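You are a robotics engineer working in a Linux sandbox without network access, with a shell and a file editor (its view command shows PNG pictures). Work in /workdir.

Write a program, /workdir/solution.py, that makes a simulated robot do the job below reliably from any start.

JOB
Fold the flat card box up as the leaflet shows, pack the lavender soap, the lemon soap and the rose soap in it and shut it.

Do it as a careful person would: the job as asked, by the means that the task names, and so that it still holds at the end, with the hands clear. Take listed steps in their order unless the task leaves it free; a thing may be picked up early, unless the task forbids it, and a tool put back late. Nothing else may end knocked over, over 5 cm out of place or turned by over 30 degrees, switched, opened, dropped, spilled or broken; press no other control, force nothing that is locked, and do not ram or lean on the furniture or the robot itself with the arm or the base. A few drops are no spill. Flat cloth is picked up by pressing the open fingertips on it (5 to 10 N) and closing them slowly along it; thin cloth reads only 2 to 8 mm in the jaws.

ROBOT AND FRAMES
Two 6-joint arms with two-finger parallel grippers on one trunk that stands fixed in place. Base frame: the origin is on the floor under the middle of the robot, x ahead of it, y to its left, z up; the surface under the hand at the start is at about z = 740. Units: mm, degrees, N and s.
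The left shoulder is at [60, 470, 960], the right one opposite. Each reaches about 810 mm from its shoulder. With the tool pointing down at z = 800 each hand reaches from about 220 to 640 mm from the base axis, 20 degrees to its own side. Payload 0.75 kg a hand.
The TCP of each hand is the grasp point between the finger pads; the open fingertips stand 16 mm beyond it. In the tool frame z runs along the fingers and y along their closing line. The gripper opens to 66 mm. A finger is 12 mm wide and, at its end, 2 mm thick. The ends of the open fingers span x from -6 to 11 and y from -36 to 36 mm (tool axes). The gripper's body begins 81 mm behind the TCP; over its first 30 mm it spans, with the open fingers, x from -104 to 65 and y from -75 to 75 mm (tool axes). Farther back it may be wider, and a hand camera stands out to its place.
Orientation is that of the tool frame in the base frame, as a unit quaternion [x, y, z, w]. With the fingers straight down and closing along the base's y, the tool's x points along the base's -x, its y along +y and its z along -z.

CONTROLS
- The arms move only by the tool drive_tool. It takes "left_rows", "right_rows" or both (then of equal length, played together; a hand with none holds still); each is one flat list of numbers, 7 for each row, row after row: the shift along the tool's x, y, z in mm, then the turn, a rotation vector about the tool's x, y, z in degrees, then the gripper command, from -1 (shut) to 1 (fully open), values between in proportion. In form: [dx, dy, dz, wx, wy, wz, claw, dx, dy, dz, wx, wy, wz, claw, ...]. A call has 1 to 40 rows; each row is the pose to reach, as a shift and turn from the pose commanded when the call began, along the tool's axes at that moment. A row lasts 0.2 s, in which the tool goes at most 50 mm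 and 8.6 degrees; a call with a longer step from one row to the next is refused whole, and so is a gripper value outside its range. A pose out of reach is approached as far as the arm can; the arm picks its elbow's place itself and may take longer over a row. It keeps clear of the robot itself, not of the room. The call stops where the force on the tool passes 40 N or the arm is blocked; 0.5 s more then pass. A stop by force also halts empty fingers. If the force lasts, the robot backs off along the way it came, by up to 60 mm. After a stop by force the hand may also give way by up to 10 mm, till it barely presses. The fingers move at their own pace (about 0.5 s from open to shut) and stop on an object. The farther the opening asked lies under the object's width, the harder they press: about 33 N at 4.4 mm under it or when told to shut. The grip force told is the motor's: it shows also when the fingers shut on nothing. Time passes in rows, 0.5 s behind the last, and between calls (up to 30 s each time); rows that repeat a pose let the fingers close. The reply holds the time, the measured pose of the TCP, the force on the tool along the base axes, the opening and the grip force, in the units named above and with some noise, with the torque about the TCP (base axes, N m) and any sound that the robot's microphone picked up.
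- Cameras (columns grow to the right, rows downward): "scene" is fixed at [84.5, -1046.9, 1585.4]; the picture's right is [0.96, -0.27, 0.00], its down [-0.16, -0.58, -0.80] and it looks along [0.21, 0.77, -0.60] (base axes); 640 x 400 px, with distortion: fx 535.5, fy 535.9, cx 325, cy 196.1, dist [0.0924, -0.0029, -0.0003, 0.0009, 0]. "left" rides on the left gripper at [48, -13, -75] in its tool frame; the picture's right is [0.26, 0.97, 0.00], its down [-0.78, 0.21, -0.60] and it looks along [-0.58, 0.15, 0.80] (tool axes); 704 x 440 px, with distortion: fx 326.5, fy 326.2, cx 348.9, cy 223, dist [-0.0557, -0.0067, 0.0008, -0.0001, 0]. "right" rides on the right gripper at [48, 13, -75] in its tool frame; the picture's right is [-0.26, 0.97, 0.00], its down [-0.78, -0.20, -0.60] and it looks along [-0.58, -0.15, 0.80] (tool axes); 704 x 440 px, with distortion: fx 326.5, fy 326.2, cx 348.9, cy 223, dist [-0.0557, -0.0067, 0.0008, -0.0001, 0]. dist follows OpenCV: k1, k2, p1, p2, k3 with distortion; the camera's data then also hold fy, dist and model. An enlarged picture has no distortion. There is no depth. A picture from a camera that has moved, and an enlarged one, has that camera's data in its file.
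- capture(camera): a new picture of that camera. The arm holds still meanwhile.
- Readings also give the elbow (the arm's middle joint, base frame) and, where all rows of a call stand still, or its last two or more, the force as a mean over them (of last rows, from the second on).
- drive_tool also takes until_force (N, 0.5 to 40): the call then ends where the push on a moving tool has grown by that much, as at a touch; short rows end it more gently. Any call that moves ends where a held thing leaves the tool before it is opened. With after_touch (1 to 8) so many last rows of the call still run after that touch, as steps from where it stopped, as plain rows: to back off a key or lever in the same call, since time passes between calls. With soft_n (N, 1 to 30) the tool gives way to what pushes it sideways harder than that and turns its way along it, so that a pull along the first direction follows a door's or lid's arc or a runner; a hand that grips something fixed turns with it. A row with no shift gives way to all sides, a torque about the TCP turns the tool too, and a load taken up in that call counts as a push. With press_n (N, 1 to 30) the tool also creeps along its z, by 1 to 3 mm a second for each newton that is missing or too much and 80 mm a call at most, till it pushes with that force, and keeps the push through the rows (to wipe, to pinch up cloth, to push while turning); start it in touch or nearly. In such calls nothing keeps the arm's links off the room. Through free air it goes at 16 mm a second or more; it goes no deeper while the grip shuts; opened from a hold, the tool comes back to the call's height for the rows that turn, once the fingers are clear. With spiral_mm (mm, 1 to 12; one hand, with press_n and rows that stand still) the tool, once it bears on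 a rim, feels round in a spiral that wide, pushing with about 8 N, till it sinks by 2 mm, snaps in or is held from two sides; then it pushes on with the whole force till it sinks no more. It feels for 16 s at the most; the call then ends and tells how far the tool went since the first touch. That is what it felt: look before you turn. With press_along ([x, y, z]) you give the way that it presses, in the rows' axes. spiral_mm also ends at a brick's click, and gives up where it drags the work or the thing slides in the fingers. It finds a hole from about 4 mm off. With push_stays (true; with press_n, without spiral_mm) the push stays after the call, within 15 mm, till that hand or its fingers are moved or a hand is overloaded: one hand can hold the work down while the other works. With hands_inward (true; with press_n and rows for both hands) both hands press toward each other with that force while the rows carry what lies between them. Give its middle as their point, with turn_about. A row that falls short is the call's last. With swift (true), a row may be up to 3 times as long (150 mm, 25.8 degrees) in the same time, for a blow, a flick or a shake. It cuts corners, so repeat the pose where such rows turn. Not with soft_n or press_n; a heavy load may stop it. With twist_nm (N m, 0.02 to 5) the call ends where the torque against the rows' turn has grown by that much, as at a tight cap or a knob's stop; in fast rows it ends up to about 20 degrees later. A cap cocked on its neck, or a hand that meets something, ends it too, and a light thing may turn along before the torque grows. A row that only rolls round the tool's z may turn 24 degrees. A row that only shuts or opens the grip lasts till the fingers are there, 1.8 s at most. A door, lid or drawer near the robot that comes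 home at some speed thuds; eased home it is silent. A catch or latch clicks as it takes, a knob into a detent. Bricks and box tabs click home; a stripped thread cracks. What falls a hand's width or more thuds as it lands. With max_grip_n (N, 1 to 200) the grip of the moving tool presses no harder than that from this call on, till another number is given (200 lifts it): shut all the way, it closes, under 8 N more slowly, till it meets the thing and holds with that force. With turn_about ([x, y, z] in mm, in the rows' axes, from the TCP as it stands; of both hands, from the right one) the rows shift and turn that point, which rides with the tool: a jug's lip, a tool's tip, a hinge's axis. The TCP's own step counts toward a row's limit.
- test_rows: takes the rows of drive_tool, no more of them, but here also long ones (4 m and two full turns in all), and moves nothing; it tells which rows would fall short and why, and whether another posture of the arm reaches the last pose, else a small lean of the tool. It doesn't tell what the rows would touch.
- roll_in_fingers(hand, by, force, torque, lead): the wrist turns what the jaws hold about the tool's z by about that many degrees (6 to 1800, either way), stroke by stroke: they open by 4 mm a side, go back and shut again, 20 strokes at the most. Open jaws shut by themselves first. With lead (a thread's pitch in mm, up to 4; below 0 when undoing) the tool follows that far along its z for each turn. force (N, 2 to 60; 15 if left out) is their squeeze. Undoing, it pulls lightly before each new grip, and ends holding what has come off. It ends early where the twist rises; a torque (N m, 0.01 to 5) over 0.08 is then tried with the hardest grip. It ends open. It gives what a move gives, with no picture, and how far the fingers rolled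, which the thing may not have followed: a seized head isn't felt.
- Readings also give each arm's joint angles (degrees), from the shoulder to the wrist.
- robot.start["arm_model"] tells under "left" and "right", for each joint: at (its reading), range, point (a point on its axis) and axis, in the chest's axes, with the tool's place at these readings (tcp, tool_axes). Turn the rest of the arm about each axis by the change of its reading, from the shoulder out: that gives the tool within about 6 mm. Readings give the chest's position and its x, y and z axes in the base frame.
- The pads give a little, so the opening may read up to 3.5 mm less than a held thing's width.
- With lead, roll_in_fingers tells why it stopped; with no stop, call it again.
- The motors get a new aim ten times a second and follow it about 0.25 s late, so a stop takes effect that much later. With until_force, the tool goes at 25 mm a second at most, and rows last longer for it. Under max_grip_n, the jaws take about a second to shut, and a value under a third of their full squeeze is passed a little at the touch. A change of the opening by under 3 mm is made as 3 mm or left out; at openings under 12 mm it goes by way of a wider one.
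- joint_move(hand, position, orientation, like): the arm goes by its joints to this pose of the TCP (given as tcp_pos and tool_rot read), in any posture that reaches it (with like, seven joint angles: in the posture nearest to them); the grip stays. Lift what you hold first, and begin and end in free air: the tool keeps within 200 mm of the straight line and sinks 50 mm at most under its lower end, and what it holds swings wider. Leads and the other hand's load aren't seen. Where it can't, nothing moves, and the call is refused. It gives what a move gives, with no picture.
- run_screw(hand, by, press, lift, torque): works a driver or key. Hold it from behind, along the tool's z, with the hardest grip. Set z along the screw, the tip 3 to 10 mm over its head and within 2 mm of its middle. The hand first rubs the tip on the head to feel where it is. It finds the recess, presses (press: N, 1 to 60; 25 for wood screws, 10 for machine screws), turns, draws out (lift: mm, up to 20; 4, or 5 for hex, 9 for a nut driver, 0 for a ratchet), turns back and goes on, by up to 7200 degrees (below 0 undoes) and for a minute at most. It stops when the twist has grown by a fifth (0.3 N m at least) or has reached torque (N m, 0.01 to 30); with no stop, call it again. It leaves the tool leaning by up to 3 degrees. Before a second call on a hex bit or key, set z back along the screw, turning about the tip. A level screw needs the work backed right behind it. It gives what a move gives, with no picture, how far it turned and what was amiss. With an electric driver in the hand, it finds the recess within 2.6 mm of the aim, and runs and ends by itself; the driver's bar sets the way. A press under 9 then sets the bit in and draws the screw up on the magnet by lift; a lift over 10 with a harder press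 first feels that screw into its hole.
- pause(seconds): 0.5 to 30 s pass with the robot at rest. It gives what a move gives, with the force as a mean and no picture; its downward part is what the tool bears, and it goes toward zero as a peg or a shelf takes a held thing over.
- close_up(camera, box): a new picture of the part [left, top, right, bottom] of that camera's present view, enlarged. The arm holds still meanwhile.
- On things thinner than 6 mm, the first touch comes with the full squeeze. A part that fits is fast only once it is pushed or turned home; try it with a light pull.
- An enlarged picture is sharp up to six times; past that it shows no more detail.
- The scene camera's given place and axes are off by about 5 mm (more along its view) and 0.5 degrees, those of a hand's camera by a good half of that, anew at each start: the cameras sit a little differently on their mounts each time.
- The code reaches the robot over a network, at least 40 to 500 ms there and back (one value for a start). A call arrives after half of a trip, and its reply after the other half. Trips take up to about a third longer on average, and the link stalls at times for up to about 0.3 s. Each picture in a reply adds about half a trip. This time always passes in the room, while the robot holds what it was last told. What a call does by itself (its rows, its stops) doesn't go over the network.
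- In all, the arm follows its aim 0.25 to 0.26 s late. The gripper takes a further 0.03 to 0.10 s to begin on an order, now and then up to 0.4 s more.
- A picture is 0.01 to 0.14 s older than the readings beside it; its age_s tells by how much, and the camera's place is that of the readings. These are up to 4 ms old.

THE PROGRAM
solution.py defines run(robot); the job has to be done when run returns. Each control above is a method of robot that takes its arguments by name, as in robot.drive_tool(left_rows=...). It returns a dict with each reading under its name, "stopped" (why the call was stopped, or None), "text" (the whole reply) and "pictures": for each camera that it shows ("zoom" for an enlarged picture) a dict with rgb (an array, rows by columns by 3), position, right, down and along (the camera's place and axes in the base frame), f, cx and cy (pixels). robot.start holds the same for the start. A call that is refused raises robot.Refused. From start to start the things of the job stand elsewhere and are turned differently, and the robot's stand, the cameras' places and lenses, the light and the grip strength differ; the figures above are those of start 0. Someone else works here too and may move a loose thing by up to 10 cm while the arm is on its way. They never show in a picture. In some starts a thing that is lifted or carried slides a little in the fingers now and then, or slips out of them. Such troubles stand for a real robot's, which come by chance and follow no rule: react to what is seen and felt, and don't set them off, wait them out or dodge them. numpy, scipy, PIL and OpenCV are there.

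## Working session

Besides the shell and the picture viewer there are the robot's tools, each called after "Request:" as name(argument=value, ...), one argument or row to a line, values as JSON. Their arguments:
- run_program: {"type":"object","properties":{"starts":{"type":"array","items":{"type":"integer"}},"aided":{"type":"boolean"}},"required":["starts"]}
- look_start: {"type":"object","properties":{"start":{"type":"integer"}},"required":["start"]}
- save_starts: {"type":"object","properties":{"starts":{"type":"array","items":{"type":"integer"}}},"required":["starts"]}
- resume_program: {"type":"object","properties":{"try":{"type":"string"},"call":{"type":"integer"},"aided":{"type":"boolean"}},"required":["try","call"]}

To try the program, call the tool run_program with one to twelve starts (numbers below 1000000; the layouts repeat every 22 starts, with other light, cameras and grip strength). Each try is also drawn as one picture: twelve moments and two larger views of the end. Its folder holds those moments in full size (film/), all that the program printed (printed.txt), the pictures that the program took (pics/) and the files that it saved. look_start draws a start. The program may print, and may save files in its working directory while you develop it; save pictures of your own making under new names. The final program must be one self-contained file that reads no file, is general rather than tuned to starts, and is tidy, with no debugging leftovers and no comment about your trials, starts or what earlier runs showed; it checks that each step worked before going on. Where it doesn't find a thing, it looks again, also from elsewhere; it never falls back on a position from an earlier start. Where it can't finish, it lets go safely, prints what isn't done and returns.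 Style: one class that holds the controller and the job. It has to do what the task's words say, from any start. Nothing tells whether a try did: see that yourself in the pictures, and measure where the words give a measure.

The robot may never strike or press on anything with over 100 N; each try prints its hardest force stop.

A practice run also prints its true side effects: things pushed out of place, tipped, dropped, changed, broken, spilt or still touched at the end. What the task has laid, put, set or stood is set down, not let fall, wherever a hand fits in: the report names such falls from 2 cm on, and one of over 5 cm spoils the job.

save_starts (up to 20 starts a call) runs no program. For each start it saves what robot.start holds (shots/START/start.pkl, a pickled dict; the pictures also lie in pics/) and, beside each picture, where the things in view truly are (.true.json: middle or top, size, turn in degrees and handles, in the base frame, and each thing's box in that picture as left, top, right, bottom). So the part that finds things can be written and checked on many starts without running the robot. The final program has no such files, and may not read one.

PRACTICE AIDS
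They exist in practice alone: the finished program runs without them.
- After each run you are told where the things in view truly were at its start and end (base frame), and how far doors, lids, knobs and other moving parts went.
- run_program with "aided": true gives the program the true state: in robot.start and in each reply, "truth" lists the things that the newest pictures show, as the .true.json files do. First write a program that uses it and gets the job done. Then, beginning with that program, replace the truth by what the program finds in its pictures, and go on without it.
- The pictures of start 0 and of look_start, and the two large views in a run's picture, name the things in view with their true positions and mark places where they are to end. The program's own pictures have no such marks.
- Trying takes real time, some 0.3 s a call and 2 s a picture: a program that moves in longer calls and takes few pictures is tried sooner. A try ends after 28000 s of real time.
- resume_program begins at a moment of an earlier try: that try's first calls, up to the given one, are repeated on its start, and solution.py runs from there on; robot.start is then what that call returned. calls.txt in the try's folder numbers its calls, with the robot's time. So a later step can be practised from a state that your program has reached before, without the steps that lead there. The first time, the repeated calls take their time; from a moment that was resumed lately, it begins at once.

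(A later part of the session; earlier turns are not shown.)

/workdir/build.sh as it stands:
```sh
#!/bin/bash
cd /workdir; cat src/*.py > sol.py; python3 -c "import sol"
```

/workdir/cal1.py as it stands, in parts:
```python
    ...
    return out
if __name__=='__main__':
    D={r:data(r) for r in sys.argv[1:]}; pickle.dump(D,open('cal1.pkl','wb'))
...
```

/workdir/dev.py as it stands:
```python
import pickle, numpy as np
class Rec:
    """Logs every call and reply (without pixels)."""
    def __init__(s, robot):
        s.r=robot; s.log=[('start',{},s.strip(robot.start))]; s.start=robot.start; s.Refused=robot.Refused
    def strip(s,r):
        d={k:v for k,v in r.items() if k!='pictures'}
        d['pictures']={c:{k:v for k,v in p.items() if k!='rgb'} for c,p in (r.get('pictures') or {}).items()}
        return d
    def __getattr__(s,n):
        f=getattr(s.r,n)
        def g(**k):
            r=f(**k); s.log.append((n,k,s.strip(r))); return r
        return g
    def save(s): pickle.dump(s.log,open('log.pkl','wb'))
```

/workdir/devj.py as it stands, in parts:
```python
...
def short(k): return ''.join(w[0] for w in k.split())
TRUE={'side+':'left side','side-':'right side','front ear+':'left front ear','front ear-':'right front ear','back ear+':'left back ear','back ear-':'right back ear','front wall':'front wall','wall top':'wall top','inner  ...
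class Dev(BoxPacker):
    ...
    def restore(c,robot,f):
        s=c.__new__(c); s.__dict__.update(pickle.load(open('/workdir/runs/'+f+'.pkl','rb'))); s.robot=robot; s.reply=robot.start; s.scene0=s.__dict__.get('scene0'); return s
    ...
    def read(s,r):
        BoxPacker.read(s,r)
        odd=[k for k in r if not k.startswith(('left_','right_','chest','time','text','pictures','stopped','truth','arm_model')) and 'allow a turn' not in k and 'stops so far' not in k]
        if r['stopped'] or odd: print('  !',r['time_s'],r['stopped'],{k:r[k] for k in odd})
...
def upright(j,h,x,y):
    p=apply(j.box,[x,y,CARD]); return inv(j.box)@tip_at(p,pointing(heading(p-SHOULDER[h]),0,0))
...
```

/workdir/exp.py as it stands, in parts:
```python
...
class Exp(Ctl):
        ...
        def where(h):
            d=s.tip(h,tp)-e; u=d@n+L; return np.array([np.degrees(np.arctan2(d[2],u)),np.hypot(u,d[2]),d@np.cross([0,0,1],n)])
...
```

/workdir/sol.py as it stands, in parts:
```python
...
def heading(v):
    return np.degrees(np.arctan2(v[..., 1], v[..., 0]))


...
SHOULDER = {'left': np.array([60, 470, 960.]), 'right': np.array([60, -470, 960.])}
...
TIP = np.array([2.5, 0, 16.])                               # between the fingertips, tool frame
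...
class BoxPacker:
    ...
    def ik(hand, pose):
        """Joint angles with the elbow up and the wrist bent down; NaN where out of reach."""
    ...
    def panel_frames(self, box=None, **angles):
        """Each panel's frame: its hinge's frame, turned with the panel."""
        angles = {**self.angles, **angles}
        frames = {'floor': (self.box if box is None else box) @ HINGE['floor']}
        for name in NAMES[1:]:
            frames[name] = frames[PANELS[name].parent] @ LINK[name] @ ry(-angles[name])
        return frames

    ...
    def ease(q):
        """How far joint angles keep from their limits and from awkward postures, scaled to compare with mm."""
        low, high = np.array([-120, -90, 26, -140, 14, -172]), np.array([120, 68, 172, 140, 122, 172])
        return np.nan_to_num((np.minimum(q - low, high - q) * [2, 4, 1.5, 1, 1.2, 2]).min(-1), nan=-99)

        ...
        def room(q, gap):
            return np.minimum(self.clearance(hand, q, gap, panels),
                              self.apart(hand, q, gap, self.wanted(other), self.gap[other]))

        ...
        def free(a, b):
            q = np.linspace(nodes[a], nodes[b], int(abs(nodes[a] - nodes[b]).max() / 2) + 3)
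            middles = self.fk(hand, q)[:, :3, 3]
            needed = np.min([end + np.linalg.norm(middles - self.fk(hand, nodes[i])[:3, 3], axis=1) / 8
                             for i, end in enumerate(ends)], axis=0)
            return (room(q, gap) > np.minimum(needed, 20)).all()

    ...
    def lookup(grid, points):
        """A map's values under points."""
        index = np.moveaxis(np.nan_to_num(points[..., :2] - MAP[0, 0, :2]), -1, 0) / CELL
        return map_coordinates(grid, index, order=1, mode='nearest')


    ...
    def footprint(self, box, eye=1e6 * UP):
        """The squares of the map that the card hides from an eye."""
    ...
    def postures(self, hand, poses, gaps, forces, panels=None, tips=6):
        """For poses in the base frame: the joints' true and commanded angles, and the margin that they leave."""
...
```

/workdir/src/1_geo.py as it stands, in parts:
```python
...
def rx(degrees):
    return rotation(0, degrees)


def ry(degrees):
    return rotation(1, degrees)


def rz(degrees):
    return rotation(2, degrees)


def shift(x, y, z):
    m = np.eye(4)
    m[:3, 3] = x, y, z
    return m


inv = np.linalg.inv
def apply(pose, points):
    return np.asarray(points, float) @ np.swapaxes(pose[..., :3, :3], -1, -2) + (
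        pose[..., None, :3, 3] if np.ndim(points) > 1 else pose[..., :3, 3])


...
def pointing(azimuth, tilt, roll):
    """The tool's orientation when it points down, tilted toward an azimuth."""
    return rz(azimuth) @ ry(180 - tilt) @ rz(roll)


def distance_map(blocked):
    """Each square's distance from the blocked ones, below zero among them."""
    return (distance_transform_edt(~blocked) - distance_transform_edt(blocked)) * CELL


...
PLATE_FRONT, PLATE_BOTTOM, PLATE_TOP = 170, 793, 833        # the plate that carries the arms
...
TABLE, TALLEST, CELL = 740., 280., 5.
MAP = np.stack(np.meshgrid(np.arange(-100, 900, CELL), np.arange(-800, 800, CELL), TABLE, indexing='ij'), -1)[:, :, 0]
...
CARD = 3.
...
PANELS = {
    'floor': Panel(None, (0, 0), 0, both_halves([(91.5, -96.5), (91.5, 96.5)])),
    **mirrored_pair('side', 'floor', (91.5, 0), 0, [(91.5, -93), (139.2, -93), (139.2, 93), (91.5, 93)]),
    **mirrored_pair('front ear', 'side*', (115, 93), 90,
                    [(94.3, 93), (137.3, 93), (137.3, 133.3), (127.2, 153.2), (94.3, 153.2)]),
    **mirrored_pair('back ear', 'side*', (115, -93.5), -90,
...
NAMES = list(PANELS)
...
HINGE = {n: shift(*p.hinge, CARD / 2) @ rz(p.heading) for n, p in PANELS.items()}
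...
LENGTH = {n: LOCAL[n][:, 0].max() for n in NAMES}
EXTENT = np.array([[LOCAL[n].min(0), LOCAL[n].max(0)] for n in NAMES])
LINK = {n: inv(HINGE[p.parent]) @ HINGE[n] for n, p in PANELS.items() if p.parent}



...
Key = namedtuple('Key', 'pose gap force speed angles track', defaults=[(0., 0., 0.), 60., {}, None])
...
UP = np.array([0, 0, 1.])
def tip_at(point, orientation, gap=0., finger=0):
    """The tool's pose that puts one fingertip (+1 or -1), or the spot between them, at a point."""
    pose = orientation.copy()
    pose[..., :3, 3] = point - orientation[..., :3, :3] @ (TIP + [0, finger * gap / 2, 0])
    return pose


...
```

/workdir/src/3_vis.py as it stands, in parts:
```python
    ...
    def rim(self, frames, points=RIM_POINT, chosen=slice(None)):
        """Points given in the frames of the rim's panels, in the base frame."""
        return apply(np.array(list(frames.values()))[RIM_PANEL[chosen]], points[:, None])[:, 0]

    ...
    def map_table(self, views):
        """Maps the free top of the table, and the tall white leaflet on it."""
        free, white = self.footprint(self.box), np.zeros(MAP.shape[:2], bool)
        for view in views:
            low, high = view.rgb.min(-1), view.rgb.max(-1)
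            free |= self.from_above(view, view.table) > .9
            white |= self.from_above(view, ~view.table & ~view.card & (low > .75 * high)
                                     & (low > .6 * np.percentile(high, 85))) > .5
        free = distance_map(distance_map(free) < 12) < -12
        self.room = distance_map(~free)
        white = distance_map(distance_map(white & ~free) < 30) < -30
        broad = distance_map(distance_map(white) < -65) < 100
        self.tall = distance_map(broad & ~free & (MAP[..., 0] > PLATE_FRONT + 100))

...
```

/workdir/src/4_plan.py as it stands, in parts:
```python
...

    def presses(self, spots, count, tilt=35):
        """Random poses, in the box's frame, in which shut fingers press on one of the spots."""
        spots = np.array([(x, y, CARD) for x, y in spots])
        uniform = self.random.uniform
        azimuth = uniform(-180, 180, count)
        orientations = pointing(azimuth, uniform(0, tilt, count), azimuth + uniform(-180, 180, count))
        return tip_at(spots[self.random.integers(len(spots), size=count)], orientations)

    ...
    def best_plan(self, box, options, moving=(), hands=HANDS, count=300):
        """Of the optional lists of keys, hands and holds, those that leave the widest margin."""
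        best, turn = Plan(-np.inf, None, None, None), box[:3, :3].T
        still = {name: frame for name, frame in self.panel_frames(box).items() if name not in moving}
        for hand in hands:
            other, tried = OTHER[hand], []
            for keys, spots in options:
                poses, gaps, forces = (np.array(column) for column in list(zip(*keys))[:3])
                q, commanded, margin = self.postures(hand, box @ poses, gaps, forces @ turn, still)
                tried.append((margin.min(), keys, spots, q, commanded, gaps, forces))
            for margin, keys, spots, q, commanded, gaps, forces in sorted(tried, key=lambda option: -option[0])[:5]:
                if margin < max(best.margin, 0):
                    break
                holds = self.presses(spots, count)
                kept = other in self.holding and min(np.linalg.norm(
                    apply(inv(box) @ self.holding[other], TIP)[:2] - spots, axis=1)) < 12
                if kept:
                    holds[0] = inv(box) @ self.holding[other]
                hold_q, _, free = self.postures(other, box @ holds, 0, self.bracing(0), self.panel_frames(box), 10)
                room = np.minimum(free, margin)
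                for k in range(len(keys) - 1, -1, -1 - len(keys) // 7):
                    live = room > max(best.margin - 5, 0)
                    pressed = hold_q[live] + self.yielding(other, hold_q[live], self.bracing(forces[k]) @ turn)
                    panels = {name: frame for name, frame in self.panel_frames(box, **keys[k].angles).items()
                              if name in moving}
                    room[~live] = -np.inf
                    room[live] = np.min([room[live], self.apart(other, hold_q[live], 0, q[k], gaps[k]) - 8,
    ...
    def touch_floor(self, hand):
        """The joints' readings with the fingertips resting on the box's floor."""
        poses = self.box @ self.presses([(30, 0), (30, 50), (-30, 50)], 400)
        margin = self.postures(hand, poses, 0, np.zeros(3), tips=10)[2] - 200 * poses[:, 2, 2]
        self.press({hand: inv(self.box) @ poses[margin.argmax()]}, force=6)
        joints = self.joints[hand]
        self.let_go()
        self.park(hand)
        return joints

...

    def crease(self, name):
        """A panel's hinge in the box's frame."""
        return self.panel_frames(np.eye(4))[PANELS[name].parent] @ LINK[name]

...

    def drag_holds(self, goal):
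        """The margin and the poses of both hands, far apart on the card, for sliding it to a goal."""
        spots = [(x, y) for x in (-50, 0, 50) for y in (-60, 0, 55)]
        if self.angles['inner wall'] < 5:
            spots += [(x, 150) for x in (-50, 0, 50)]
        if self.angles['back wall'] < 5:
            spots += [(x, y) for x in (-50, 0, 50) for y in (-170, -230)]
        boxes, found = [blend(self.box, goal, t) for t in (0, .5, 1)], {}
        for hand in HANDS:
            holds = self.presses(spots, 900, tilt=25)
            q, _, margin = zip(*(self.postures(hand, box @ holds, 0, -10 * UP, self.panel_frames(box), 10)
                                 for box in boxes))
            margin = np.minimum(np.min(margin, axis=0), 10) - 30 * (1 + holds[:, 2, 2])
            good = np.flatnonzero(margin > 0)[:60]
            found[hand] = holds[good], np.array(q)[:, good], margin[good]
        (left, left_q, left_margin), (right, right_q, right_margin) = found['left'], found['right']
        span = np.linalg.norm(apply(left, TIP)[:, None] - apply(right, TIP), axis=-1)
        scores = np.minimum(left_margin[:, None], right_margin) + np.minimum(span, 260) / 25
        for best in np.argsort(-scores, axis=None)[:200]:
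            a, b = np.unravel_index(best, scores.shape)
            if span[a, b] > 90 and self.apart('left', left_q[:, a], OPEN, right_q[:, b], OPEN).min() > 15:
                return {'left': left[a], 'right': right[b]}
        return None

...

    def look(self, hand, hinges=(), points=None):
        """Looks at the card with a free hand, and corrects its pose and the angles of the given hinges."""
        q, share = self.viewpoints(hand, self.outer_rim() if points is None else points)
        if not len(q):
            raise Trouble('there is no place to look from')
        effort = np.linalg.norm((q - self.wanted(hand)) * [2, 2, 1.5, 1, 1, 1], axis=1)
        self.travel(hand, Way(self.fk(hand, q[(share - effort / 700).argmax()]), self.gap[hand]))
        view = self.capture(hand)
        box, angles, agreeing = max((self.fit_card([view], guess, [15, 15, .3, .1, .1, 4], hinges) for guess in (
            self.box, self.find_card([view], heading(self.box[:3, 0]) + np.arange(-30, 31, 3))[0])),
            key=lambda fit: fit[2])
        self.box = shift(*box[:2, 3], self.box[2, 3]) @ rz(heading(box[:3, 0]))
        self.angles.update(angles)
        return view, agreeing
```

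Request:
resume_program(
  try="034_start1",
  call=48,
  aided=true,
)

```text
start 1: the program ran to its end; ended at 281 s after 70 calls; force stops 0; side effects: soap box is still touched; picture: runs/036_start1/film.png
truly, at the start (base frame, mm): flat card box middle [339.0, -127.0, 741.0], turned 135.0 degrees; lavender soap middle [496.0, 158.0, 761.0], turned -131.0 degrees; flat card box inside top [338.0, -129.0, 743.0], turned 135.0 degrees; lemon soap middle [553.0, 102.0, 761.0], turned -136.0 degrees; rose soap middle [610.0, 46.0, 761.0], turned -130.0 degrees; flat card box left side middle [421.0, -209.0, 741.0], turned to 0.0 degrees (shut 90.0, open 0.0); flat card box left back ear middle [336.0, -294.0, 741.0], turned to 0.0 degrees (shut 90.0, open 0.0); flat card box left front ear middle [507.0, -123.0, 741.0], turned to -0.0 degrees (shut 90.0, open 0.0); flat card box back wall middle [254.0, -213.0, 741.0], turned to -0.0 degrees (shut 90.0, open 0.0); flat card box right front ear middle [344.0, 41.0, 741.0], turned to -0.0 degrees (shut 90.0, open 0.0); flat card box front wall middle [425.0, -42.0, 741.0], turned to -0.0 degrees (shut 90.0, open 0.0); card box leaflet middle [556.0, -477.0, 873.0], turned -126.0 degrees; flat card box left lid wing middle [245.0, -372.0, 741.0], turned to 0.0 degrees (shut 90.0, open 0.0); flat card box wall top middle [444.0, -23.0, 741.0], turned to -0.0 degrees (shut 90.0, open 0.0); flat card box inner wall middle [463.0, -4.0, 741.0], turned to 0.0 degrees (shut 90.0, open 0.0); flat card box right side middle [257.0, -46.0, 741.0], turned to 0.0 degrees (shut 90.0, open 0.0)
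truly, at the end (base frame, mm): flat card box middle [339.0, -129.0, 741.0], turned 135.0 degrees; lavender soap middle [496.0, 158.0, 761.0], turned -131.0 degrees; flat card box inside top [338.0, -130.0, 743.0], turned 135.0 degrees; lemon soap middle [553.0, 102.0, 761.0], turned -136.0 degrees; rose soap middle [610.0, 46.0, 761.0], turned -130.0 degrees; flat card box left side middle [420.0, -212.0, 742.0], turned to 0.0 degrees (shut 90.0, open 0.0); flat card box right side middle [258.0, -47.0, 742.0], turned to 0.2 degrees (shut 90.0, open 0.0); flat card box left back ear middle [335.0, -296.0, 742.0], turned to 0.2 degrees (shut 90.0, open 0.0); flat card box right back ear middle [173.0, -131.0, 742.0], turned to 0.2 degrees (shut 90.0, open 0.0); flat card box back wall middle [253.0, -214.0, 741.0], turned to 0.1 degrees (shut 90.0, open 0.0); flat card box left front ear middle [508.0, -126.0, 742.0], turned to 0.0 degrees (shut 90.0, open 0.0); flat card box front wall middle [425.0, -45.0, 742.0], turned to 0.0 degrees (shut 90.0, open 0.0); flat card box right front ear middle [346.0, 39.0, 742.0], turned to 0.0 degrees (shut 90.0, open 0.0); flat card box wall top middle [445.0, -25.0, 742.0], turned to -0.0 degrees (shut 90.0, open 0.0); flat card box left lid wing middle [243.0, -373.0, 742.0], turned to -0.0 degrees (shut 90.0, open 0.0); flat card box lid middle [171.0, -295.0, 742.0], turned to -0.1 degrees (shut 90.0, open 0.0)
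truly, parts that move: flat card box left side turns from 90 (shut) to 0 (open) degrees: 0 at the start, 0 to 11.6 on the way, 0 at the end; flat card box left back ear turns from 90 (shut) to 0 (open) degrees: 0 at the start, 0 to 0.2 on the way, 0.2 at the end; flat card box left front ear turns from 90 (shut) to 0 (open) degrees: -0 at the start, -0 to -0 on the way, 0 at the end; flat card box back wall turns from 90 (shut) to 0 (open) degrees: -0 at the start, -0 to 0.1 on the way, 0.1 at the end; flat card box right front ear turns from 90 (shut) to 0 (open) degrees: -0 at the start, -0 to -0 on the way, 0 at the end; flat card box front wall turns from 90 (shut) to 0 (open) degrees: -0 at the start, -0 to -0 on the way, 0 at the end; flat card box left lid wing turns from 90 (shut) to 0 (open) degrees: 0 at the start, 0 to 0 on the way, -0 at the end; flat card box wall top turns from 90 (shut) to 0 (open) degrees: -0 at the start, -0 to -0 on the way, -0 at the end
6 22 12 [54.4  2.7] [46.2  2.7] [13.   1.2] | -0.0 8.3 [45.1  9.7] [14.2 -8.8] 9.1 rest (0.0, 0)
6 12 12 [53.7  1.6] [45.9  1.7] [13.   1.6] | 0.0 0.0 [15.3  7.6] [ 0.4 -6.6] 0.0 rest (0.0, 0)
6 -12 12 [54.8  1.4] [46.   1.5] [13.1  0. ] | 0.0 0.0 [10.7  9. ] [-0.1 -3.8] 0.0 rest (0.0, 0)
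6 0 12 [53.6  0.2] [46.2  0.1] [12.9 -2. ] | 0.0 9.9 [45.7  8.5] [13.6 -7.2] 11.3 rest (0.0, 0)
6 0 9 [53.9  0.3] [46.6  0.3] [10.7  1.2] | 0.0 10.5 [45.6  9.2] [10.4 -8.7] 11.6 rest (0.0, 0)
30 22 12 [56.1  3.6] [46.3  4.2] [10.5  3.3] | 0.0 0.0 [11.8  9.2] [ 2.6 -6.1] 0.0 rest (0.0, 0)
30 0 12 [55.   1.1] [46.4  1.6] [14.3 -1.1] | 0.0 9.6 [45.3 10.2] [15.1 -7.6] 0.0 rest (0.0, 0)
end t 280.5 real 395
```

```bash
cd /workdir
python3 - <<'E'
s=open('src/4_plan.py').read()
a=s.index('    def crease(self, name):'); b=s.index('    def drag_holds'); c=s.index('    def look(self')
look=s[c:]; old=s[b:c]; open('old_drag.txt','w').write(old)
s=s[:a]+look
s=s.replace("""            for keys, spots in options:
                poses""","""            for keys, spots in options if card > 0 else []:
                poses""").replace("""        for hand in hands:
            other, tried""","""        card = min(self.card_room(box, **key.angles) for key in options[0][0])
        for hand in hands:
            other, tried""").replace("tried.append((margin.min(), keys","tried.append((min(margin.min(), card), keys")
s=s.replace('''    def presses(self''','''    def card_room(self, box, **angles):
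        """How far the card keeps from the robot's plate and from the things on the table."""
        points = self.rim(self.panel_frames(box, **angles))
        above = np.maximum(points[:, 2] - PLATE_TOP, PLATE_BOTTOM - points[:, 2] + box[2, 3] - TABLE + 4)
        plate = np.maximum(points[:, 0] - PLATE_FRONT, 4 * above)
        beside = np.where(points[:, 2] < box[2, 3] + 40, self.lookup(self.room, points), self.lookup(self.tall, points))
        return min(plate.min(), beside.min() + 8)

    def presses(self''')
open('src/4_plan.py','w').write(s)
s=open('src/3_vis.py').read()
s=s.replace("""        self.room = distance_map(~free)
""","""        top = cv2.fillConvexPoly(np.zeros(free.shape, np.uint8),
                                 cv2.convexHull(np.argwhere(free)[:, ::-1].astype(np.int32)), 1) > 0
        self.room = distance_map(~free & ~(top & (MAP[..., 0] < PLATE_FRONT + 15)))
""").replace("broad & ~free & (MAP[..., 0] > PLATE_FRONT + 100))","broad & ~free & (MAP[..., 0] > PLATE_FRONT + 100) & (distance_map(top) < 120))")
open('src/3_vis.py','w').write(s)
E
cat > src/5_fold.py <<'E'

    # ------------------------------------------------------------------ the ways of folding

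    def crease(self, name):
        """A panel's hinge in the box's frame."""
        return self.panel_frames(np.eye(4))[PANELS[name].parent] @ LINK[name]

    def round_crease(self, name, along, flip, gap):
        """A maker of keys that put the outer fingertip at an angle and a distance from a level hinge."""
        hinge = self.crease(name)

        def key(angle, radius, push=0., fold=0., speed=60., tracked=False, lean=6., sway=0., panel=None):
            frame, orientation = hinge @ ry(-angle), hinge @ rx(sway) @ pointing(180, lean, flip)
            finger = np.sign(orientation[:3, 1] @ hinge[:3, 0])
            return Key(tip_at(apply(frame, [radius, along, -CARD / 2]), orientation, gap, finger), gap,
                       frame[:3, :3] @ [-push, 0, fold], speed, {name: angle if panel is None else panel},
                       frame[:3, 2] if tracked else None)
        return key

    @staticmethod
    def against(key, edge, push):
        """Keys that set a fingertip on the table beside a flat panel and push it against the edge."""
        return [key(0, edge + 6, 0, -3, 30), key(0, edge, push / 4, -4, 20), key(0, edge, push, -5, 20)]

    def prise(self, key, edge, push, angle):
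        """Keys that lift a flat panel's edge by friction until its crease sets and leaves a gap under it."""
        fold, speed = 260 / edge, 12 + edge / 8
        return [key(np.degrees(30 / edge), edge + 22, panel=0), key(np.degrees(6 / edge), edge + 8, panel=0),
                *self.against(key, edge, push), key(0, edge, push, -1, 20),
                *(key(angle * share, edge, push, fold * min(1, 1.5 * share), speed) for share in (.25, .5, .75, 1)),
                key(angle, edge + 8, speed=30), key(angle / 2, edge + 10, panel=angle / 2)]

    def side_options(self, name, top):
        """Ways to raise a side wall and bend it past upright."""
        edge, now, options = LENGTH[name], self.angles[name], []
        for along, flip, gap in product((-76, -40, 0, 40, 76), (90, -90), (34., 62.)):
            key = self.round_crease(name, along, flip, gap)
            keys = [key(now - 20, edge + 40, panel=now), key(now - 20, edge - 4, panel=now)]
            if now < 45:
                keys = self.prise(key, edge, 12., 26.) if now < 5 else [key(20, edge + 30, panel=now)]
                keys += [*self.against(key, edge, 12.), key(14, edge, 12, 3, 20, True), key(32, edge, 10, 3, 20, True),
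                         key(55, edge - 2, 5, 4, 25, True)]
            for sway in (0, -20, 20):
                rest = [key(angle, 40, 0, 6, 50, True, sway=sway) for angle in (*np.linspace(max(now, 78), top, 4), top)]
                rest += [key(angle, radius, sway=sway, panel=max(angle, 90))
                         for angle, radius in ((115, 40), (90, 40), (65, 45), (65, 85))]
                y = apply(self.crease(name), [0, along, 0])[1]
                options.append((keys + rest, [(x, y) for x in range(-60, 61, 20)]))
        return options

    def ear_options(self, name, top):
        """Ways to sweep an ear inward with shut fingers."""
        hinge, now, options = self.crease(name), self.angles[name], []
        upper = np.sign(hinge[2, 1]) * (EXTENT[NAMES.index(name), :, 1] * np.sign(hinge[2, 1])).max()
        angles = [*np.linspace(now, top, int((top - now) / 24) + 2), top]
        for (azimuth, tilt), roll in product([(0, 0)] + [(a, 22) for a in range(0, 360, 45)], range(0, 360, 45)):
            orientation = pointing(azimuth, tilt, roll)

            def key(angle, fold=0., rise=0., panel=now):
                frame = hinge @ ry(-angle)
                pose = tip_at(apply(frame, [35, upper, -11]) + rise * UP, orientation) @ shift(0, 0, 14)
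                return Key(pose, 0., fold * frame[:3, 2], 60., {name: panel}, frame[:3, 2] if angle > 110 and fold else None)

            options.append(([key(now - 22, 0, 35), key(now - 22), *(key(angle, 2.5, 0, angle) for angle in angles),
                             key(120, panel=120), key(95, panel=95), key(75, panel=90), key(75, 0, 35, 90)], FLOOR_SPOTS))
        return options

    def chain_options(self, name, edge, push, first, alongs):
        """Ways to stand up a wall by the far edge of the panels that hang on it."""
        now, options = self.angles[name], []
        for along, flip in product(alongs, (90, -90)):
            key = self.round_crease(name, along, flip, 46.)
            x = apply(self.crease(name), [0, along, 0])[0]
            for sway, lean in product((0, -20, 20), (6, -15)):
                keys = self.prise(key, edge, push, first) if now < 4 else [key(now + 10, edge + 40, panel=now)]
                start = max(now, first / 4) - np.degrees(14 / edge)
                keys += [key(max(start, 1), edge + 10, panel=start)]
                keys += [key(angle, edge - 14 * min(1, angle / 60), push * max(0, 1 - angle / 70), 300 / edge, 60,
                             lean=6 + (lean - 6) * angle / 90, sway=sway * angle / 90)
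                         for angle in np.linspace(max(start, 1), 92, 8)]
                keys += [key(angle, edge + radius, lean=lean, sway=sway, panel=max(angle, 60))
                         for angle, radius in ((75, -14), (58, -14), (56, 40))]
                options.append((keys, [(x, y) for y in range(-60, 61, 20)]))
        return options

    def roll_options(self):
        """Ways to roll the inner wall over the upright front wall and pinch it home."""
        hinge, options = self.crease('front wall'), []
        for along, flip, sway in product((-40, 0, 40), (90, -90), (0, -20, 20, -35, 35)):
            orientation = hinge @ rx(sway) @ pointing(180, 0, flip)
            inner = -np.sign(orientation[:3, 1] @ hinge[:3, 0])

            def key(x, z, gap, force=(0, 0), track=None, turn=180, speed=50.):
                angles = {'front wall': 90, 'wall top': turn / 2, 'inner wall': turn / 2}
                return Key(tip_at(apply(hinge, [x, along, z]), orientation, gap, inner), gap,
                           hinge[:3, :3] @ [force[0], 0, force[1]], speed, angles,
                           track and hinge[:3, :3] @ [track[0], 0, track[1]])

            keys = [key(100, 110, 46, turn=0), key(90, 66, 46, turn=0), key(45, 80, 46, (-3, 0), turn=0),
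                    key(10, 86, 46, (-5, 0), turn=0)]
            for turn in (30, 60, 90):
                c, s = np.cos(np.radians(turn)), np.sin(np.radians(turn))
                keys.append(key(-3.5 - 38 * s + 3 * c, 48 + 38 * c + 2 * s, 46, (-8 * c, -8 * s), (-c, -s), turn))
            for turn, down in ((112, 8), (134, 6), (156, 3), (180, 0)):
                c, s = np.cos(np.radians(turn)), np.sin(np.radians(turn))
                x = -7 - 35 * s + 1.5 * c
                keys.append(key(x, 48 + 35 * c + 1.5 * s, 3 - x, (0, -down), (0, -1), turn, 30.))
            keys += [key(-3.5, 13, 0, speed=20.), key(-3.5, 13.1, 0, speed=.1), key(-18.5, 13, 30), key(-18.5, 85, 30)]
            options.append((keys, FLOOR_SPOTS))
        return options
E
python3 - <<'E'
s=open('/workdir/src/1_geo.py').read()
s=s.replace("LINK = {n: inv(HINGE[p.parent]) @ HINGE[n] for n, p in PANELS.items() if p.parent}\n\n","LINK = {n: inv(HINGE[p.parent]) @ HINGE[n] for n, p in PANELS.items() if p.parent}\nFLOOR_SPOTS = list(product(range(-60, 61, 30), repeat=2))\n")
open('/workdir/src/1_geo.py','w').write(s)
E
./build.sh
cat > feas.py <<'E'
from devj import *
class R: start={}
def fixmap(j):
    hull=np.zeros(j.room.shape,np.uint8); cv2.fillConvexPoly(hull,cv2.convexHull(np.argwhere(j.room>0)[:,::-1].astype(np.int32)),1)
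    j.room=distance_map(~((j.room>0)|((hull>0)&(MAP[...,0]<PLATE_FRONT+15)))); j.tall=distance_map((j.tall<0)&(MAP[...,0]-MAP[...,1]>400)); return j
def load(s):
    j=Dev.restore(R(),f'027_start{s}/cal'); j.holding={}; return fixmap(j)
def fmap(j,f,yaws,xs=range(460,259,-40),ys=range(60,-221,-40)):
    for x in xs:
        row=[]
        for yaw in yaws:
            t=''
            for y in ys:
                box=shift(x,y,j.box[2,3])@rz(yaw)
                if j.card_room(box)<8: t+=' #'; continue
                m=f(box); t+=' .' if m<0 else '%2d'%min(m,9)
            row.append(t)
        yield f'{x:4d}'+' |'.join(row)
def fam(n): return [n,n.replace('side','front ear'),n.replace('side','back ear')]
FRONT=['front wall','wall top','inner wall']; LID=['back wall','lid','wing+','wing-','flap']; EARS=['front ear+','front ear-','back ear+','back ear-']
def steps(j):
    yield 'side+',j.side_options('side+',140),fam('side+'); j.angles['side+']=90
    yield 'side-',j.side_options('side-',140),fam('side-'); j.angles['side-']=90
    for n in EARS: yield n,j.ear_options(n,150),[n]; j.angles[n]=90
    yield 'front',j.chain_options('front wall',100.8,8,34,(-76,-25,0,25,76)),FRONT; j.angles['front wall']=58
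    yield 'roll',j.roll_options(),FRONT+EARS[:2]; j.angles.update(dict.fromkeys(FRONT,90))
    yield 'lid',j.chain_options('back wall',270.1,6,42,(-55,0,55)),LID
def work(a):
    s,k,yaws=a; j=load(s)
    for i,(n,o,mv) in enumerate(steps(j)):
        if i==k: t=time.time(); m=j.best_plan(j.box,o,mv).margin; return f'{s} {n} here {m:.0f} {time.time()-t:.2f}s\n'+'\n'.join(fmap(j,lambda b:j.best_plan(b,o,mv).margin,yaws))
if __name__=='__main__':
    import multiprocessing as mp,sys
    with mp.Pool() as p:
        for t in p.map(work,[(s,int(k),(-45,-30,-15,0) if s!=4 else (-30,-15,0,15)) for s in map(int,sys.argv[1].split(',')) for k in sys.argv[2].split(',')]): print(t)
E
nproc; export OMP_NUM_THREADS=1 OPENBLAS_NUM_THREADS=1; time python3 feas.py 6 0,1,2,3,4,5,6,7,8
```

```text
2
6 side+ here -inf 0.23s
 460 # # # # # # # # | # # # # # # # # | # # # # # # # # | # # # # # # # #
 420 # # # # # # # # | # # # # # # # # | # # # # # # # # | # # # # # # # #
 380 # # # # # # # 6 | # # # # # # # . | # # # # # # # # | # # # # # # # #
 340 # # # # # # . 9 | # # # # # # # . | # # # # # # # . | # # # # # # . 3
 300 # # # # # # 9 . | # # # # # # . . | # # # # # # . . | # # # # # # # .
 260 # # # # # # # # | # # # # # # . . | # # # # # # # . | # # # # # # # #
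6 side- here -inf 0.28s
 460 # # # # # # # # | # # # # # # # # | # # # # # # # # | # # # # # # # #
 420 # # # # # # # # | # # # # # # # # | # # # # # # # # | # # # # # # # #
 380 # # # # # # # . | # # # # # # # . | # # # # # # # # | # # # # # # # #
 340 # # # # # # . . | # # # # # # # . | # # # # # # # . | # # # # # # . .
 300 # # # # # # . . | # # # # # # . . | # # # # # # . . | # # # # # # # .
 260 # # # # # # # # | # # # # # # . . | # # # # # # # . | # # # # # # # #
6 front ear+ here -inf 0.24s
 460 # # # # # # # # | # # # # # # # # | # # # # # # # # | # # # # # # # #
 420 # # # # # # # # | # # # # # # # # | # # # # # # # # | # # # # # # # #
 380 # # # # # # # . | # # # # # # # . | # # # # # # # # | # # # # # # # #
 340 # # # # # # 0 . | # # # # # # # . | # # # # # # # . | # # # # # # . .
 300 # # # # # # . . | # # # # # # . . | # # # # # # . . | # # # # # # # .
 260 # # # # # # # # | # # # # # 7 . . | # # # # # # # . | # # # # # # # .
6 front ear- here 6 0.55s
 460 # # # # # # # # | # # # # # # # # | # # # # # # # # | # # # # # # # #
 420 # # # # # # # # | # # # # # # # # | # # # # # # # # | # # # # # # # #
 380 # # # # # # # . | # # # # # # # 8 | # # # # # # # # | # # # # # # # #
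 340 # # # # # # 9 8 | # # # # # # # 9 | # # # # # # # 9 | # # # # # # 9 9
 300 # # # # # # 9 9 | # # # # # # 9 9 | # # # # # # 9 9 | # # # # # # # .
 260 # # # # # # # # | # # # # # 9 9 9 | # # # # # # # . | # # # # # # # .
6 back ear+ here 6 0.26s
 460 # # # # # # # # | # # # # # # # # | # # # # # # # # | # # # # # # # #
 420 # # # # # # # # | # # # # # # # # | # # # # # # # # | # # # # # # # #
 380 # # # # # # # . | # # # # # # # . | # # # # # # # # | # # # # # # # #
 340 # # # # # # 9 . | # # # # # # # . | # # # # # # # . | # # # # # # 6 1
 300 # # # # # # 4 . | # # # # # # 6 . | # # # # # # 5 . | # # # # # # # 2
 260 # # # # # # # # | # # # # # 9 7 0 | # # # # # # # . | # # # # # # # 2
6 back ear- here -inf 0.18s
 460 # # # # # # # # | # # # # # # # # | # # # # # # # # | # # # # # # # #
 420 # # # # # # # # | # # # # # # # # | # # # # # # # # | # # # # # # # #
 380 # # # # # # # . | # # # # # # # . | # # # # # # # # | # # # # # # # #
 340 # # # # # # . . | # # # # # # # . | # # # # # # # . | # # # # # # 7 .
 300 # # # # # # . . | # # # # # # . . | # # # # # # . . | # # # # # # # .
 260 # # # # # # # # | # # # # # . . . | # # # # # # # . | # # # # # # # .
6 front here 1 0.47s
 460 # # # # # # # # | # # # # # # # # | # # # # # # # # | # # # # # # # #
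 420 # # # # # # # # | # # # # # # # # | # # # # # # # # | # # # # # # # #
 380 # # # # # # # . | # # # # # # # . | # # # # # # # # | # # # # # # # #
 340 # # # # # # 8 . | # # # # # # # 9 | # # # # # # # 9 | # # # # # # 9 .
 300 # # # # # # 9 2 | # # # # # # 9 8 | # # # # # # 9 8 | # # # # # # # .
 260 # # # # # # # # | # # # # # 9 9 9 | # # # # # # # 9 | # # # # # # # .
6 roll here 6 0.18s
 460 # # # # # # . . | # # # # # # . . | # # # # # # . # | # # # # # # # #
 420 # # # # # # . . | # # # # # 9 . . | # # # # # # . # | # # # # # # # #
 380 # # # # # 9 5 . | # # # # # 9 9 . | # # # # # 9 9 . | # # # # # 9 . #
 340 # # # # 9 9 9 . | # # # # 9 9 9 . | # # # # 9 9 9 . | # # # # # 9 5 .
 300 # # # # # # 9 9 | # # # # 9 9 9 7 | # # # # 9 9 9 . | # # # # # 9 5 .
 260 # # # # # # # # | # # # # # 9 8 1 | # # # # # 9 9 . | # # # # # # # #
6 lid here -inf 0.01s
 460 # # # # # # . . | # # # # # . . . | # # # # # # . # | # # # # # # # #
 420 # # # # # . . . | # # # # # . . . | # # # # # 3 . # | # # # # # # # #
 380 # # # # . . . . | # # # # . . . . | # # # # # . . . | # # # # # 9 1 #
 340 # # # # . . . . | # # # . . . . . | # # # # . . . . | # # # # 9 9 1 .
 300 # # # # # # . . | # # # # . . . . | # # # # . . . . | # # # # 3 3 3 .
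 260 # # # # # # # # | # # # # # . . . | # # # # # . . . | # # # # # . . .
real	0m31.793s
user	0m54.686s
sys	0m0.590s
```

```bash
cd /workdir; cat > /tmp/t.py <<'E'
import sys; sys.path.insert(0,'/workdir')
from feas import *
ims=[]
for s in (4,1,6):
    j=load(s); im=np.zeros(MAP.shape[:2]+(3,),np.uint8); im[j.room>0]=(90,160,90); im[j.tall<0]=255; im[j.footprint(j.box)]=(130,180,220)
    for h in HANDS: im[abs(np.linalg.norm((MAP-SHOULDER[h])[...,:2],axis=-1)-585)<3]=(0,0,255)
    im[(MAP[...,0]==170)]=(255,0,0); im[(MAP[...,0]%100==0)&(MAP[...,1]%100==0)]=(0,255,255); im[(MAP[...,0]%100==0)&(MAP[...,1]==0)]=(255,0,255)
    ims.append(cv2.resize(im[::-1,::-1][:,40:-20],None,fx=2,fy=2,interpolation=0))
cv2.imwrite('v/s.png',np.hstack(ims))
E
python3 /tmp/t.py
```

```text
(no output)
```

View /workdir/v/s.png

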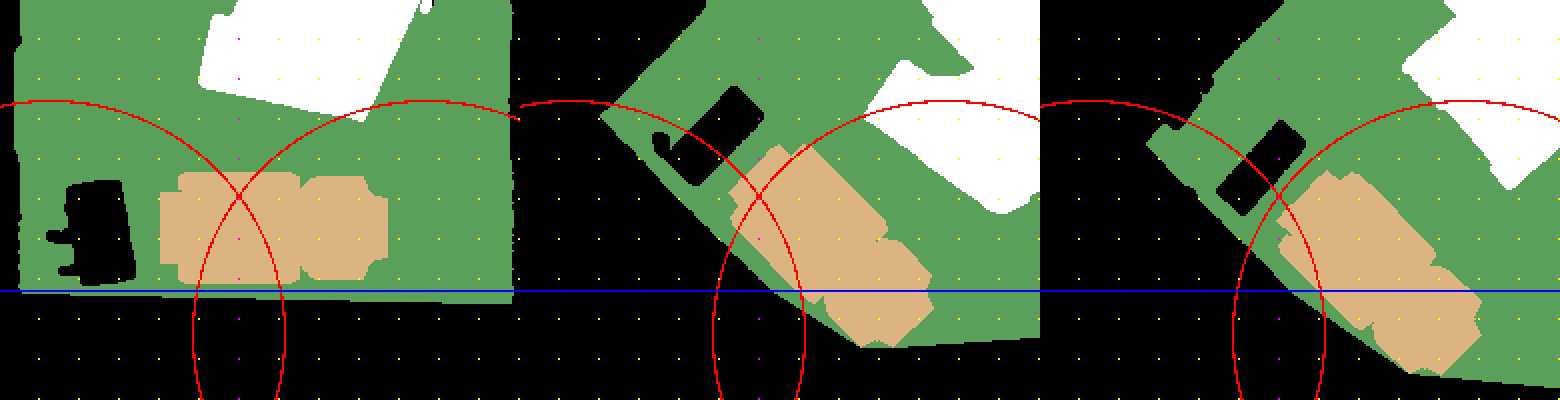

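```bash
cd /workdir; export OMP_NUM_THREADS=1 OPENBLAS_NUM_THREADS=1; cat > /tmp/t.py <<'E'
import sys; sys.path.insert(0,'/workdir')
from feas import *
j=load(6); box=shift(310,-185,j.box[2,3])@rz(-45)
for n,o,mv in steps(j):
    out=[]
    still={k:f for k,f in j.panel_frames(box).items() if k not in mv}
    for h in HANDS:
        ms=[]
        for keys,spots in o:
            poses,gaps,forces=(np.array(c) for c in list(zip(*keys))[:3]); ms.append(j.postures(h,box@poses,gaps,forces@box[:3,:3].T,still)[2].min())
        ms=np.array(ms); out.append((h,round(ms.max()),int((ms>5).sum())))
    print(n,out,round(min(j.card_room(box,**k.angles) for k in o[0][0])),'plan',round(max(j.best_plan(box,o,mv).margin,-99)),round(max(j.best_plan(box,o,mv,count=3000).margin,-99)))
    if n=='side-':
        for i in (0,3,6,9,48,51,54,57):
            keys=o[i][0]; poses,gaps,forces=(np.array(c) for c in list(zip(*keys))[:3]); q,c,m=j.postures('left',box@poses,gaps,forces@box[:3,:3].T,still); print(i,m.round().astype(int))
E
python3 /tmp/t.py
```

```text
side+ [('left', -99, 0), ('right', 14, 35)] 37 plan -99 4
side- [('left', 14, 2), ('right', 14, 13)] 31 plan 3 9
0 [ 33  17   7  13  14  14  18  23  28  33  33  22   7  13  14  24  38  46  33  19  -1 -99 -99   4  25  41  50]
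3 [ 42  21  14  14  14  14  20  25  30  35  39  27  14  14  14  26  40  36  19  -2 -99 -99 -99 -99   9  30  40]
6 [ 36  21  14  14  14  14  20  25  30  35  36  27  14  14  14  26  40  47  34  21   3 -99 -99   7  27  42  51]
9 [ 46  21  14  14  14  14  20  25  30  35  39  27  14  14  14  26  40  37  21   2 -99 -99 -99 -99  11  31  41]
48 [-99 -99 -99 -99 -99 -99 -99 -99 -99 -99 -99 -99 -99 -99 -99 -99 -99 -99 -99 -99 -99 -99 -99 -99 -99 -99 -99]
51 [-99 -99 -99 -99 -99 -99 -99 -99 -99 -99 -99 -99 -99 -99 -99 -99 -99 -99 -99 -99 -99 -99 -99 -99 -99 -99 -99]
54 [-23 -99 -99 -99 -99 -99 -99 -99 -99 -99 -99 -27 -99 -99 -99 -99 -99 -99 -99 -99 -99 -99 -99 -99 -99 -99 -99]
57 [-99 -99 -99 -99 -99 -99 -99 -99 -99 -99 -99 -99 -99 -99 -99 -99 -99 -99 -99 -99 -99 -99 -99 -99 -99 -99 -99]
front ear+ [('left', -99, 0), ('right', 17, 62)] 31 plan -99 1
front ear- [('left', 10, 19), ('right', 17, 58)] 31 plan 10 10
back ear+ [('left', -99, 0), ('right', 16, 47)] 31 plan 5 11
back ear- [('left', -99, 0), ('right', -26, 0)] 31 plan -99 -99
front [('left', 14, 2), ('right', 13, 48)] 31 plan 10 14
roll [('left', 12, 2), ('right', -13, 0)] 31 plan 12 12
lid [('left', -99, 0), ('right', -69, 0)] -65 plan -99 -99
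```

```bash
cd /workdir; export OMP_NUM_THREADS=1 OPENBLAS_NUM_THREADS=1; python3 - <<'E'
s=open('src/4_plan.py').read()
a=s.index('    def presses(self'); b=s.index('    @staticmethod\n    def bracing')
s=s[:a]+'''    def presses(self, hand, box, spots, count, tilt=50):
        """Random poses within reach in which shut fingers press on one of the spots of the box's floor."""
        uniform, tries = self.random.uniform, 8 * count
        points = apply(box, [(x, y, CARD) for x, y in spots])[self.random.integers(len(spots), size=tries)]
        outward = heading(points - SHOULDER[hand])
        sway = uniform(-1, 1, tries) * uniform(60, 180, tries)
        poses = tip_at(points, pointing(outward + sway, uniform(0, tilt, tries), sway + uniform(-180, 180, tries)))
        return poses[self.ease(self.ik(hand, poses)) > 8][:count]

'''+s[b:]
s=s.replace("""                holds = self.presses(spots, count)
                kept = other in self.holding and min(np.linalg.norm(
                    apply(inv(box) @ self.holding[other], TIP)[:2] - spots, axis=1)) < 12
                if kept:
                    holds[0] = inv(box) @ self.holding[other]
""","""                holds = inv(box) @ self.presses(other, box, spots, count)
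                if not len(holds):
                    continue
                kept = box is self.box and other in self.holding and min(np.linalg.norm(
                    apply(inv(box) @ self.holding[other], TIP)[:2] - spots, axis=1)) < 22
                if kept:
                    holds[0] = inv(box) @ self.holding[other]
""")
s=s.replace("""        poses = self.box @ self.presses([(30, 0), (30, 50), (-30, 50)], 400)""","""        poses = self.presses(hand, self.box, [(30, 0), (30, 50), (-30, 50)], 400, tilt=35)""")
open('src/4_plan.py','w').write(s)
s=open('src/5_fold.py').read()
s=s.replace("[(x, y) for x in range(-60, 61, 20)]))","[(x * np.sign(PANELS[name].hinge[0]), y) for x in range(-40, 41, 20)]))")
open('src/5_fold.py','w').write(s)
E
./build.sh; sed -i 's/xs=range(460,259,-40),ys=range(60,-221,-40)/xs=range(380,259,-20),ys=range(-140,-221,-20)/' feas.py; time python3 feas.py 6 0,1,2,3,4,5,6
```

```text
6 side+ here -inf 0.24s
 380 # # # # 9 | # # # # . | # # # # # | # # # # #
 360 # # # 9 . | # # # . 9 | # # # # . | # # # # #
 340 # # 7 9 9 | # # # . 9 | # # # 9 . | # # . . 6
 320 # 9 4 8 9 | # # . . . | # # . 9 . | # # . 7 .
 300 # 9 9 6 . | # 5 9 0 . | # # 6 4 . | # # # . .
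 280 # # . . . | # . 8 . . | # # # 9 . | # # # # .
 260 # # # # # | # # . . 9 | # # # # . | # # # # #
6 side- here -inf 0.22s
 380 # # # # . | # # # # . | # # # # # | # # # # #
 360 # # # . . | # # # 2 . | # # # # . | # # # # #
 340 # # . . . | # # # 8 . | # # # . . | # # . . .
 320 # 6 9 . . | # # 1 1 . | # # . . . | # # . . .
 300 # 4 4 1 . | # . . . . | # # . . . | # # # . .
 280 # # . . . | # . . . . | # # # . . | # # # # .
 260 # # # # # | # # . . . | # # # # . | # # # # #
6 front ear+ here 3 0.32s
 380 # # # # . | # # # # . | # # # # # | # # # # #
 360 # # # . . | # # # 0 . | # # # # . | # # # # #
 340 # # 1 . . | # # # . . | # # # . . | # # . . .
 320 # 6 . . . | # # . . . | # # . . . | # # 9 . .
 300 # . . . . | # . . . . | # 9 . . . | # # # . .
 280 # # 3 . . | . . . . . | # # 7 . . | # # # 9 .
 260 # # # # # | 7 . . . . | # # # . . | # # # # .
6 front ear- here 6 0.68s
 380 # # # # . | # # # # 8 | # # # # # | # # # # #
 360 # # # 9 . | # # # 9 9 | # # # # 9 | # # # # #
 340 # # 9 9 8 | # # # 9 9 | # # # 9 9 | # # 9 9 9
 320 # 9 9 9 9 | # # 9 9 9 | # # 9 9 9 | # # 9 1 1
 300 # 9 9 9 9 | # 9 9 9 9 | # 9 9 9 9 | # # # . .
 280 # # 8 9 9 | 9 9 9 9 9 | # # 5 . . | # # # . .
 260 # # # # # | 9 9 9 9 9 | # # # . . | # # # # .
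6 back ear+ here 6 0.33s
 380 # # # # . | # # # # . | # # # # # | # # # # #
 360 # # # . . | # # # 1 . | # # # # . | # # # # #
 340 # # 9 2 . | # # # 5 0 | # # # 4 1 | # # 9 7 3
 320 # 9 8 9 . | # # 9 9 1 | # # 9 9 5 | # # 9 8 4
 300 # 9 9 4 . | # 9 9 8 6 | # 9 9 6 2 | # # # 9 5
 280 # # 8 9 2 | 9 9 9 9 0 | # # 9 8 5 | # # # 9 3
 260 # # # # # | 9 9 9 5 0 | # # # 9 5 | # # # # 6
6 back ear- here -inf 0.22s
 380 # # # # . | # # # # . | # # # # # | # # # # #
 360 # # # . . | # # # 2 . | # # # # . | # # # # #
 340 # # . . . | # # # . . | # # # 1 2 | # # 9 5 3
 320 # . . . . | # # . . . | # # . . . | # # 9 9 4
 300 # . . . . | # . . . . | # . . . . | # # # 0 0
 280 # # . . . | . . . . . | # # . . . | # # # . .
 260 # # # # # | . . . . . | # # # . . | # # # # .
6 front here 6 0.31s
 380 # # # # . | # # # # . | # # # # # | # # # # #
 360 # # # . . | # # # 9 9 | # # # # 9 | # # # # #
 340 # # 9 . . | # # # 9 9 | # # # 9 9 | # # 9 9 .
 320 # 9 9 6 . | # # 9 9 9 | # # 9 9 9 | # # 9 1 .
 300 # 9 9 9 2 | # 9 9 9 9 | # 9 9 9 9 | # # # 6 .
 280 # # 8 8 6 | 9 9 9 9 9 | # # 9 9 8 | # # # 4 .
 260 # # # # # | 9 9 9 9 9 | # # # 9 9 | # # # # .
real	1m20.310s
user	2m14.144s
sys	0m1.033s
```

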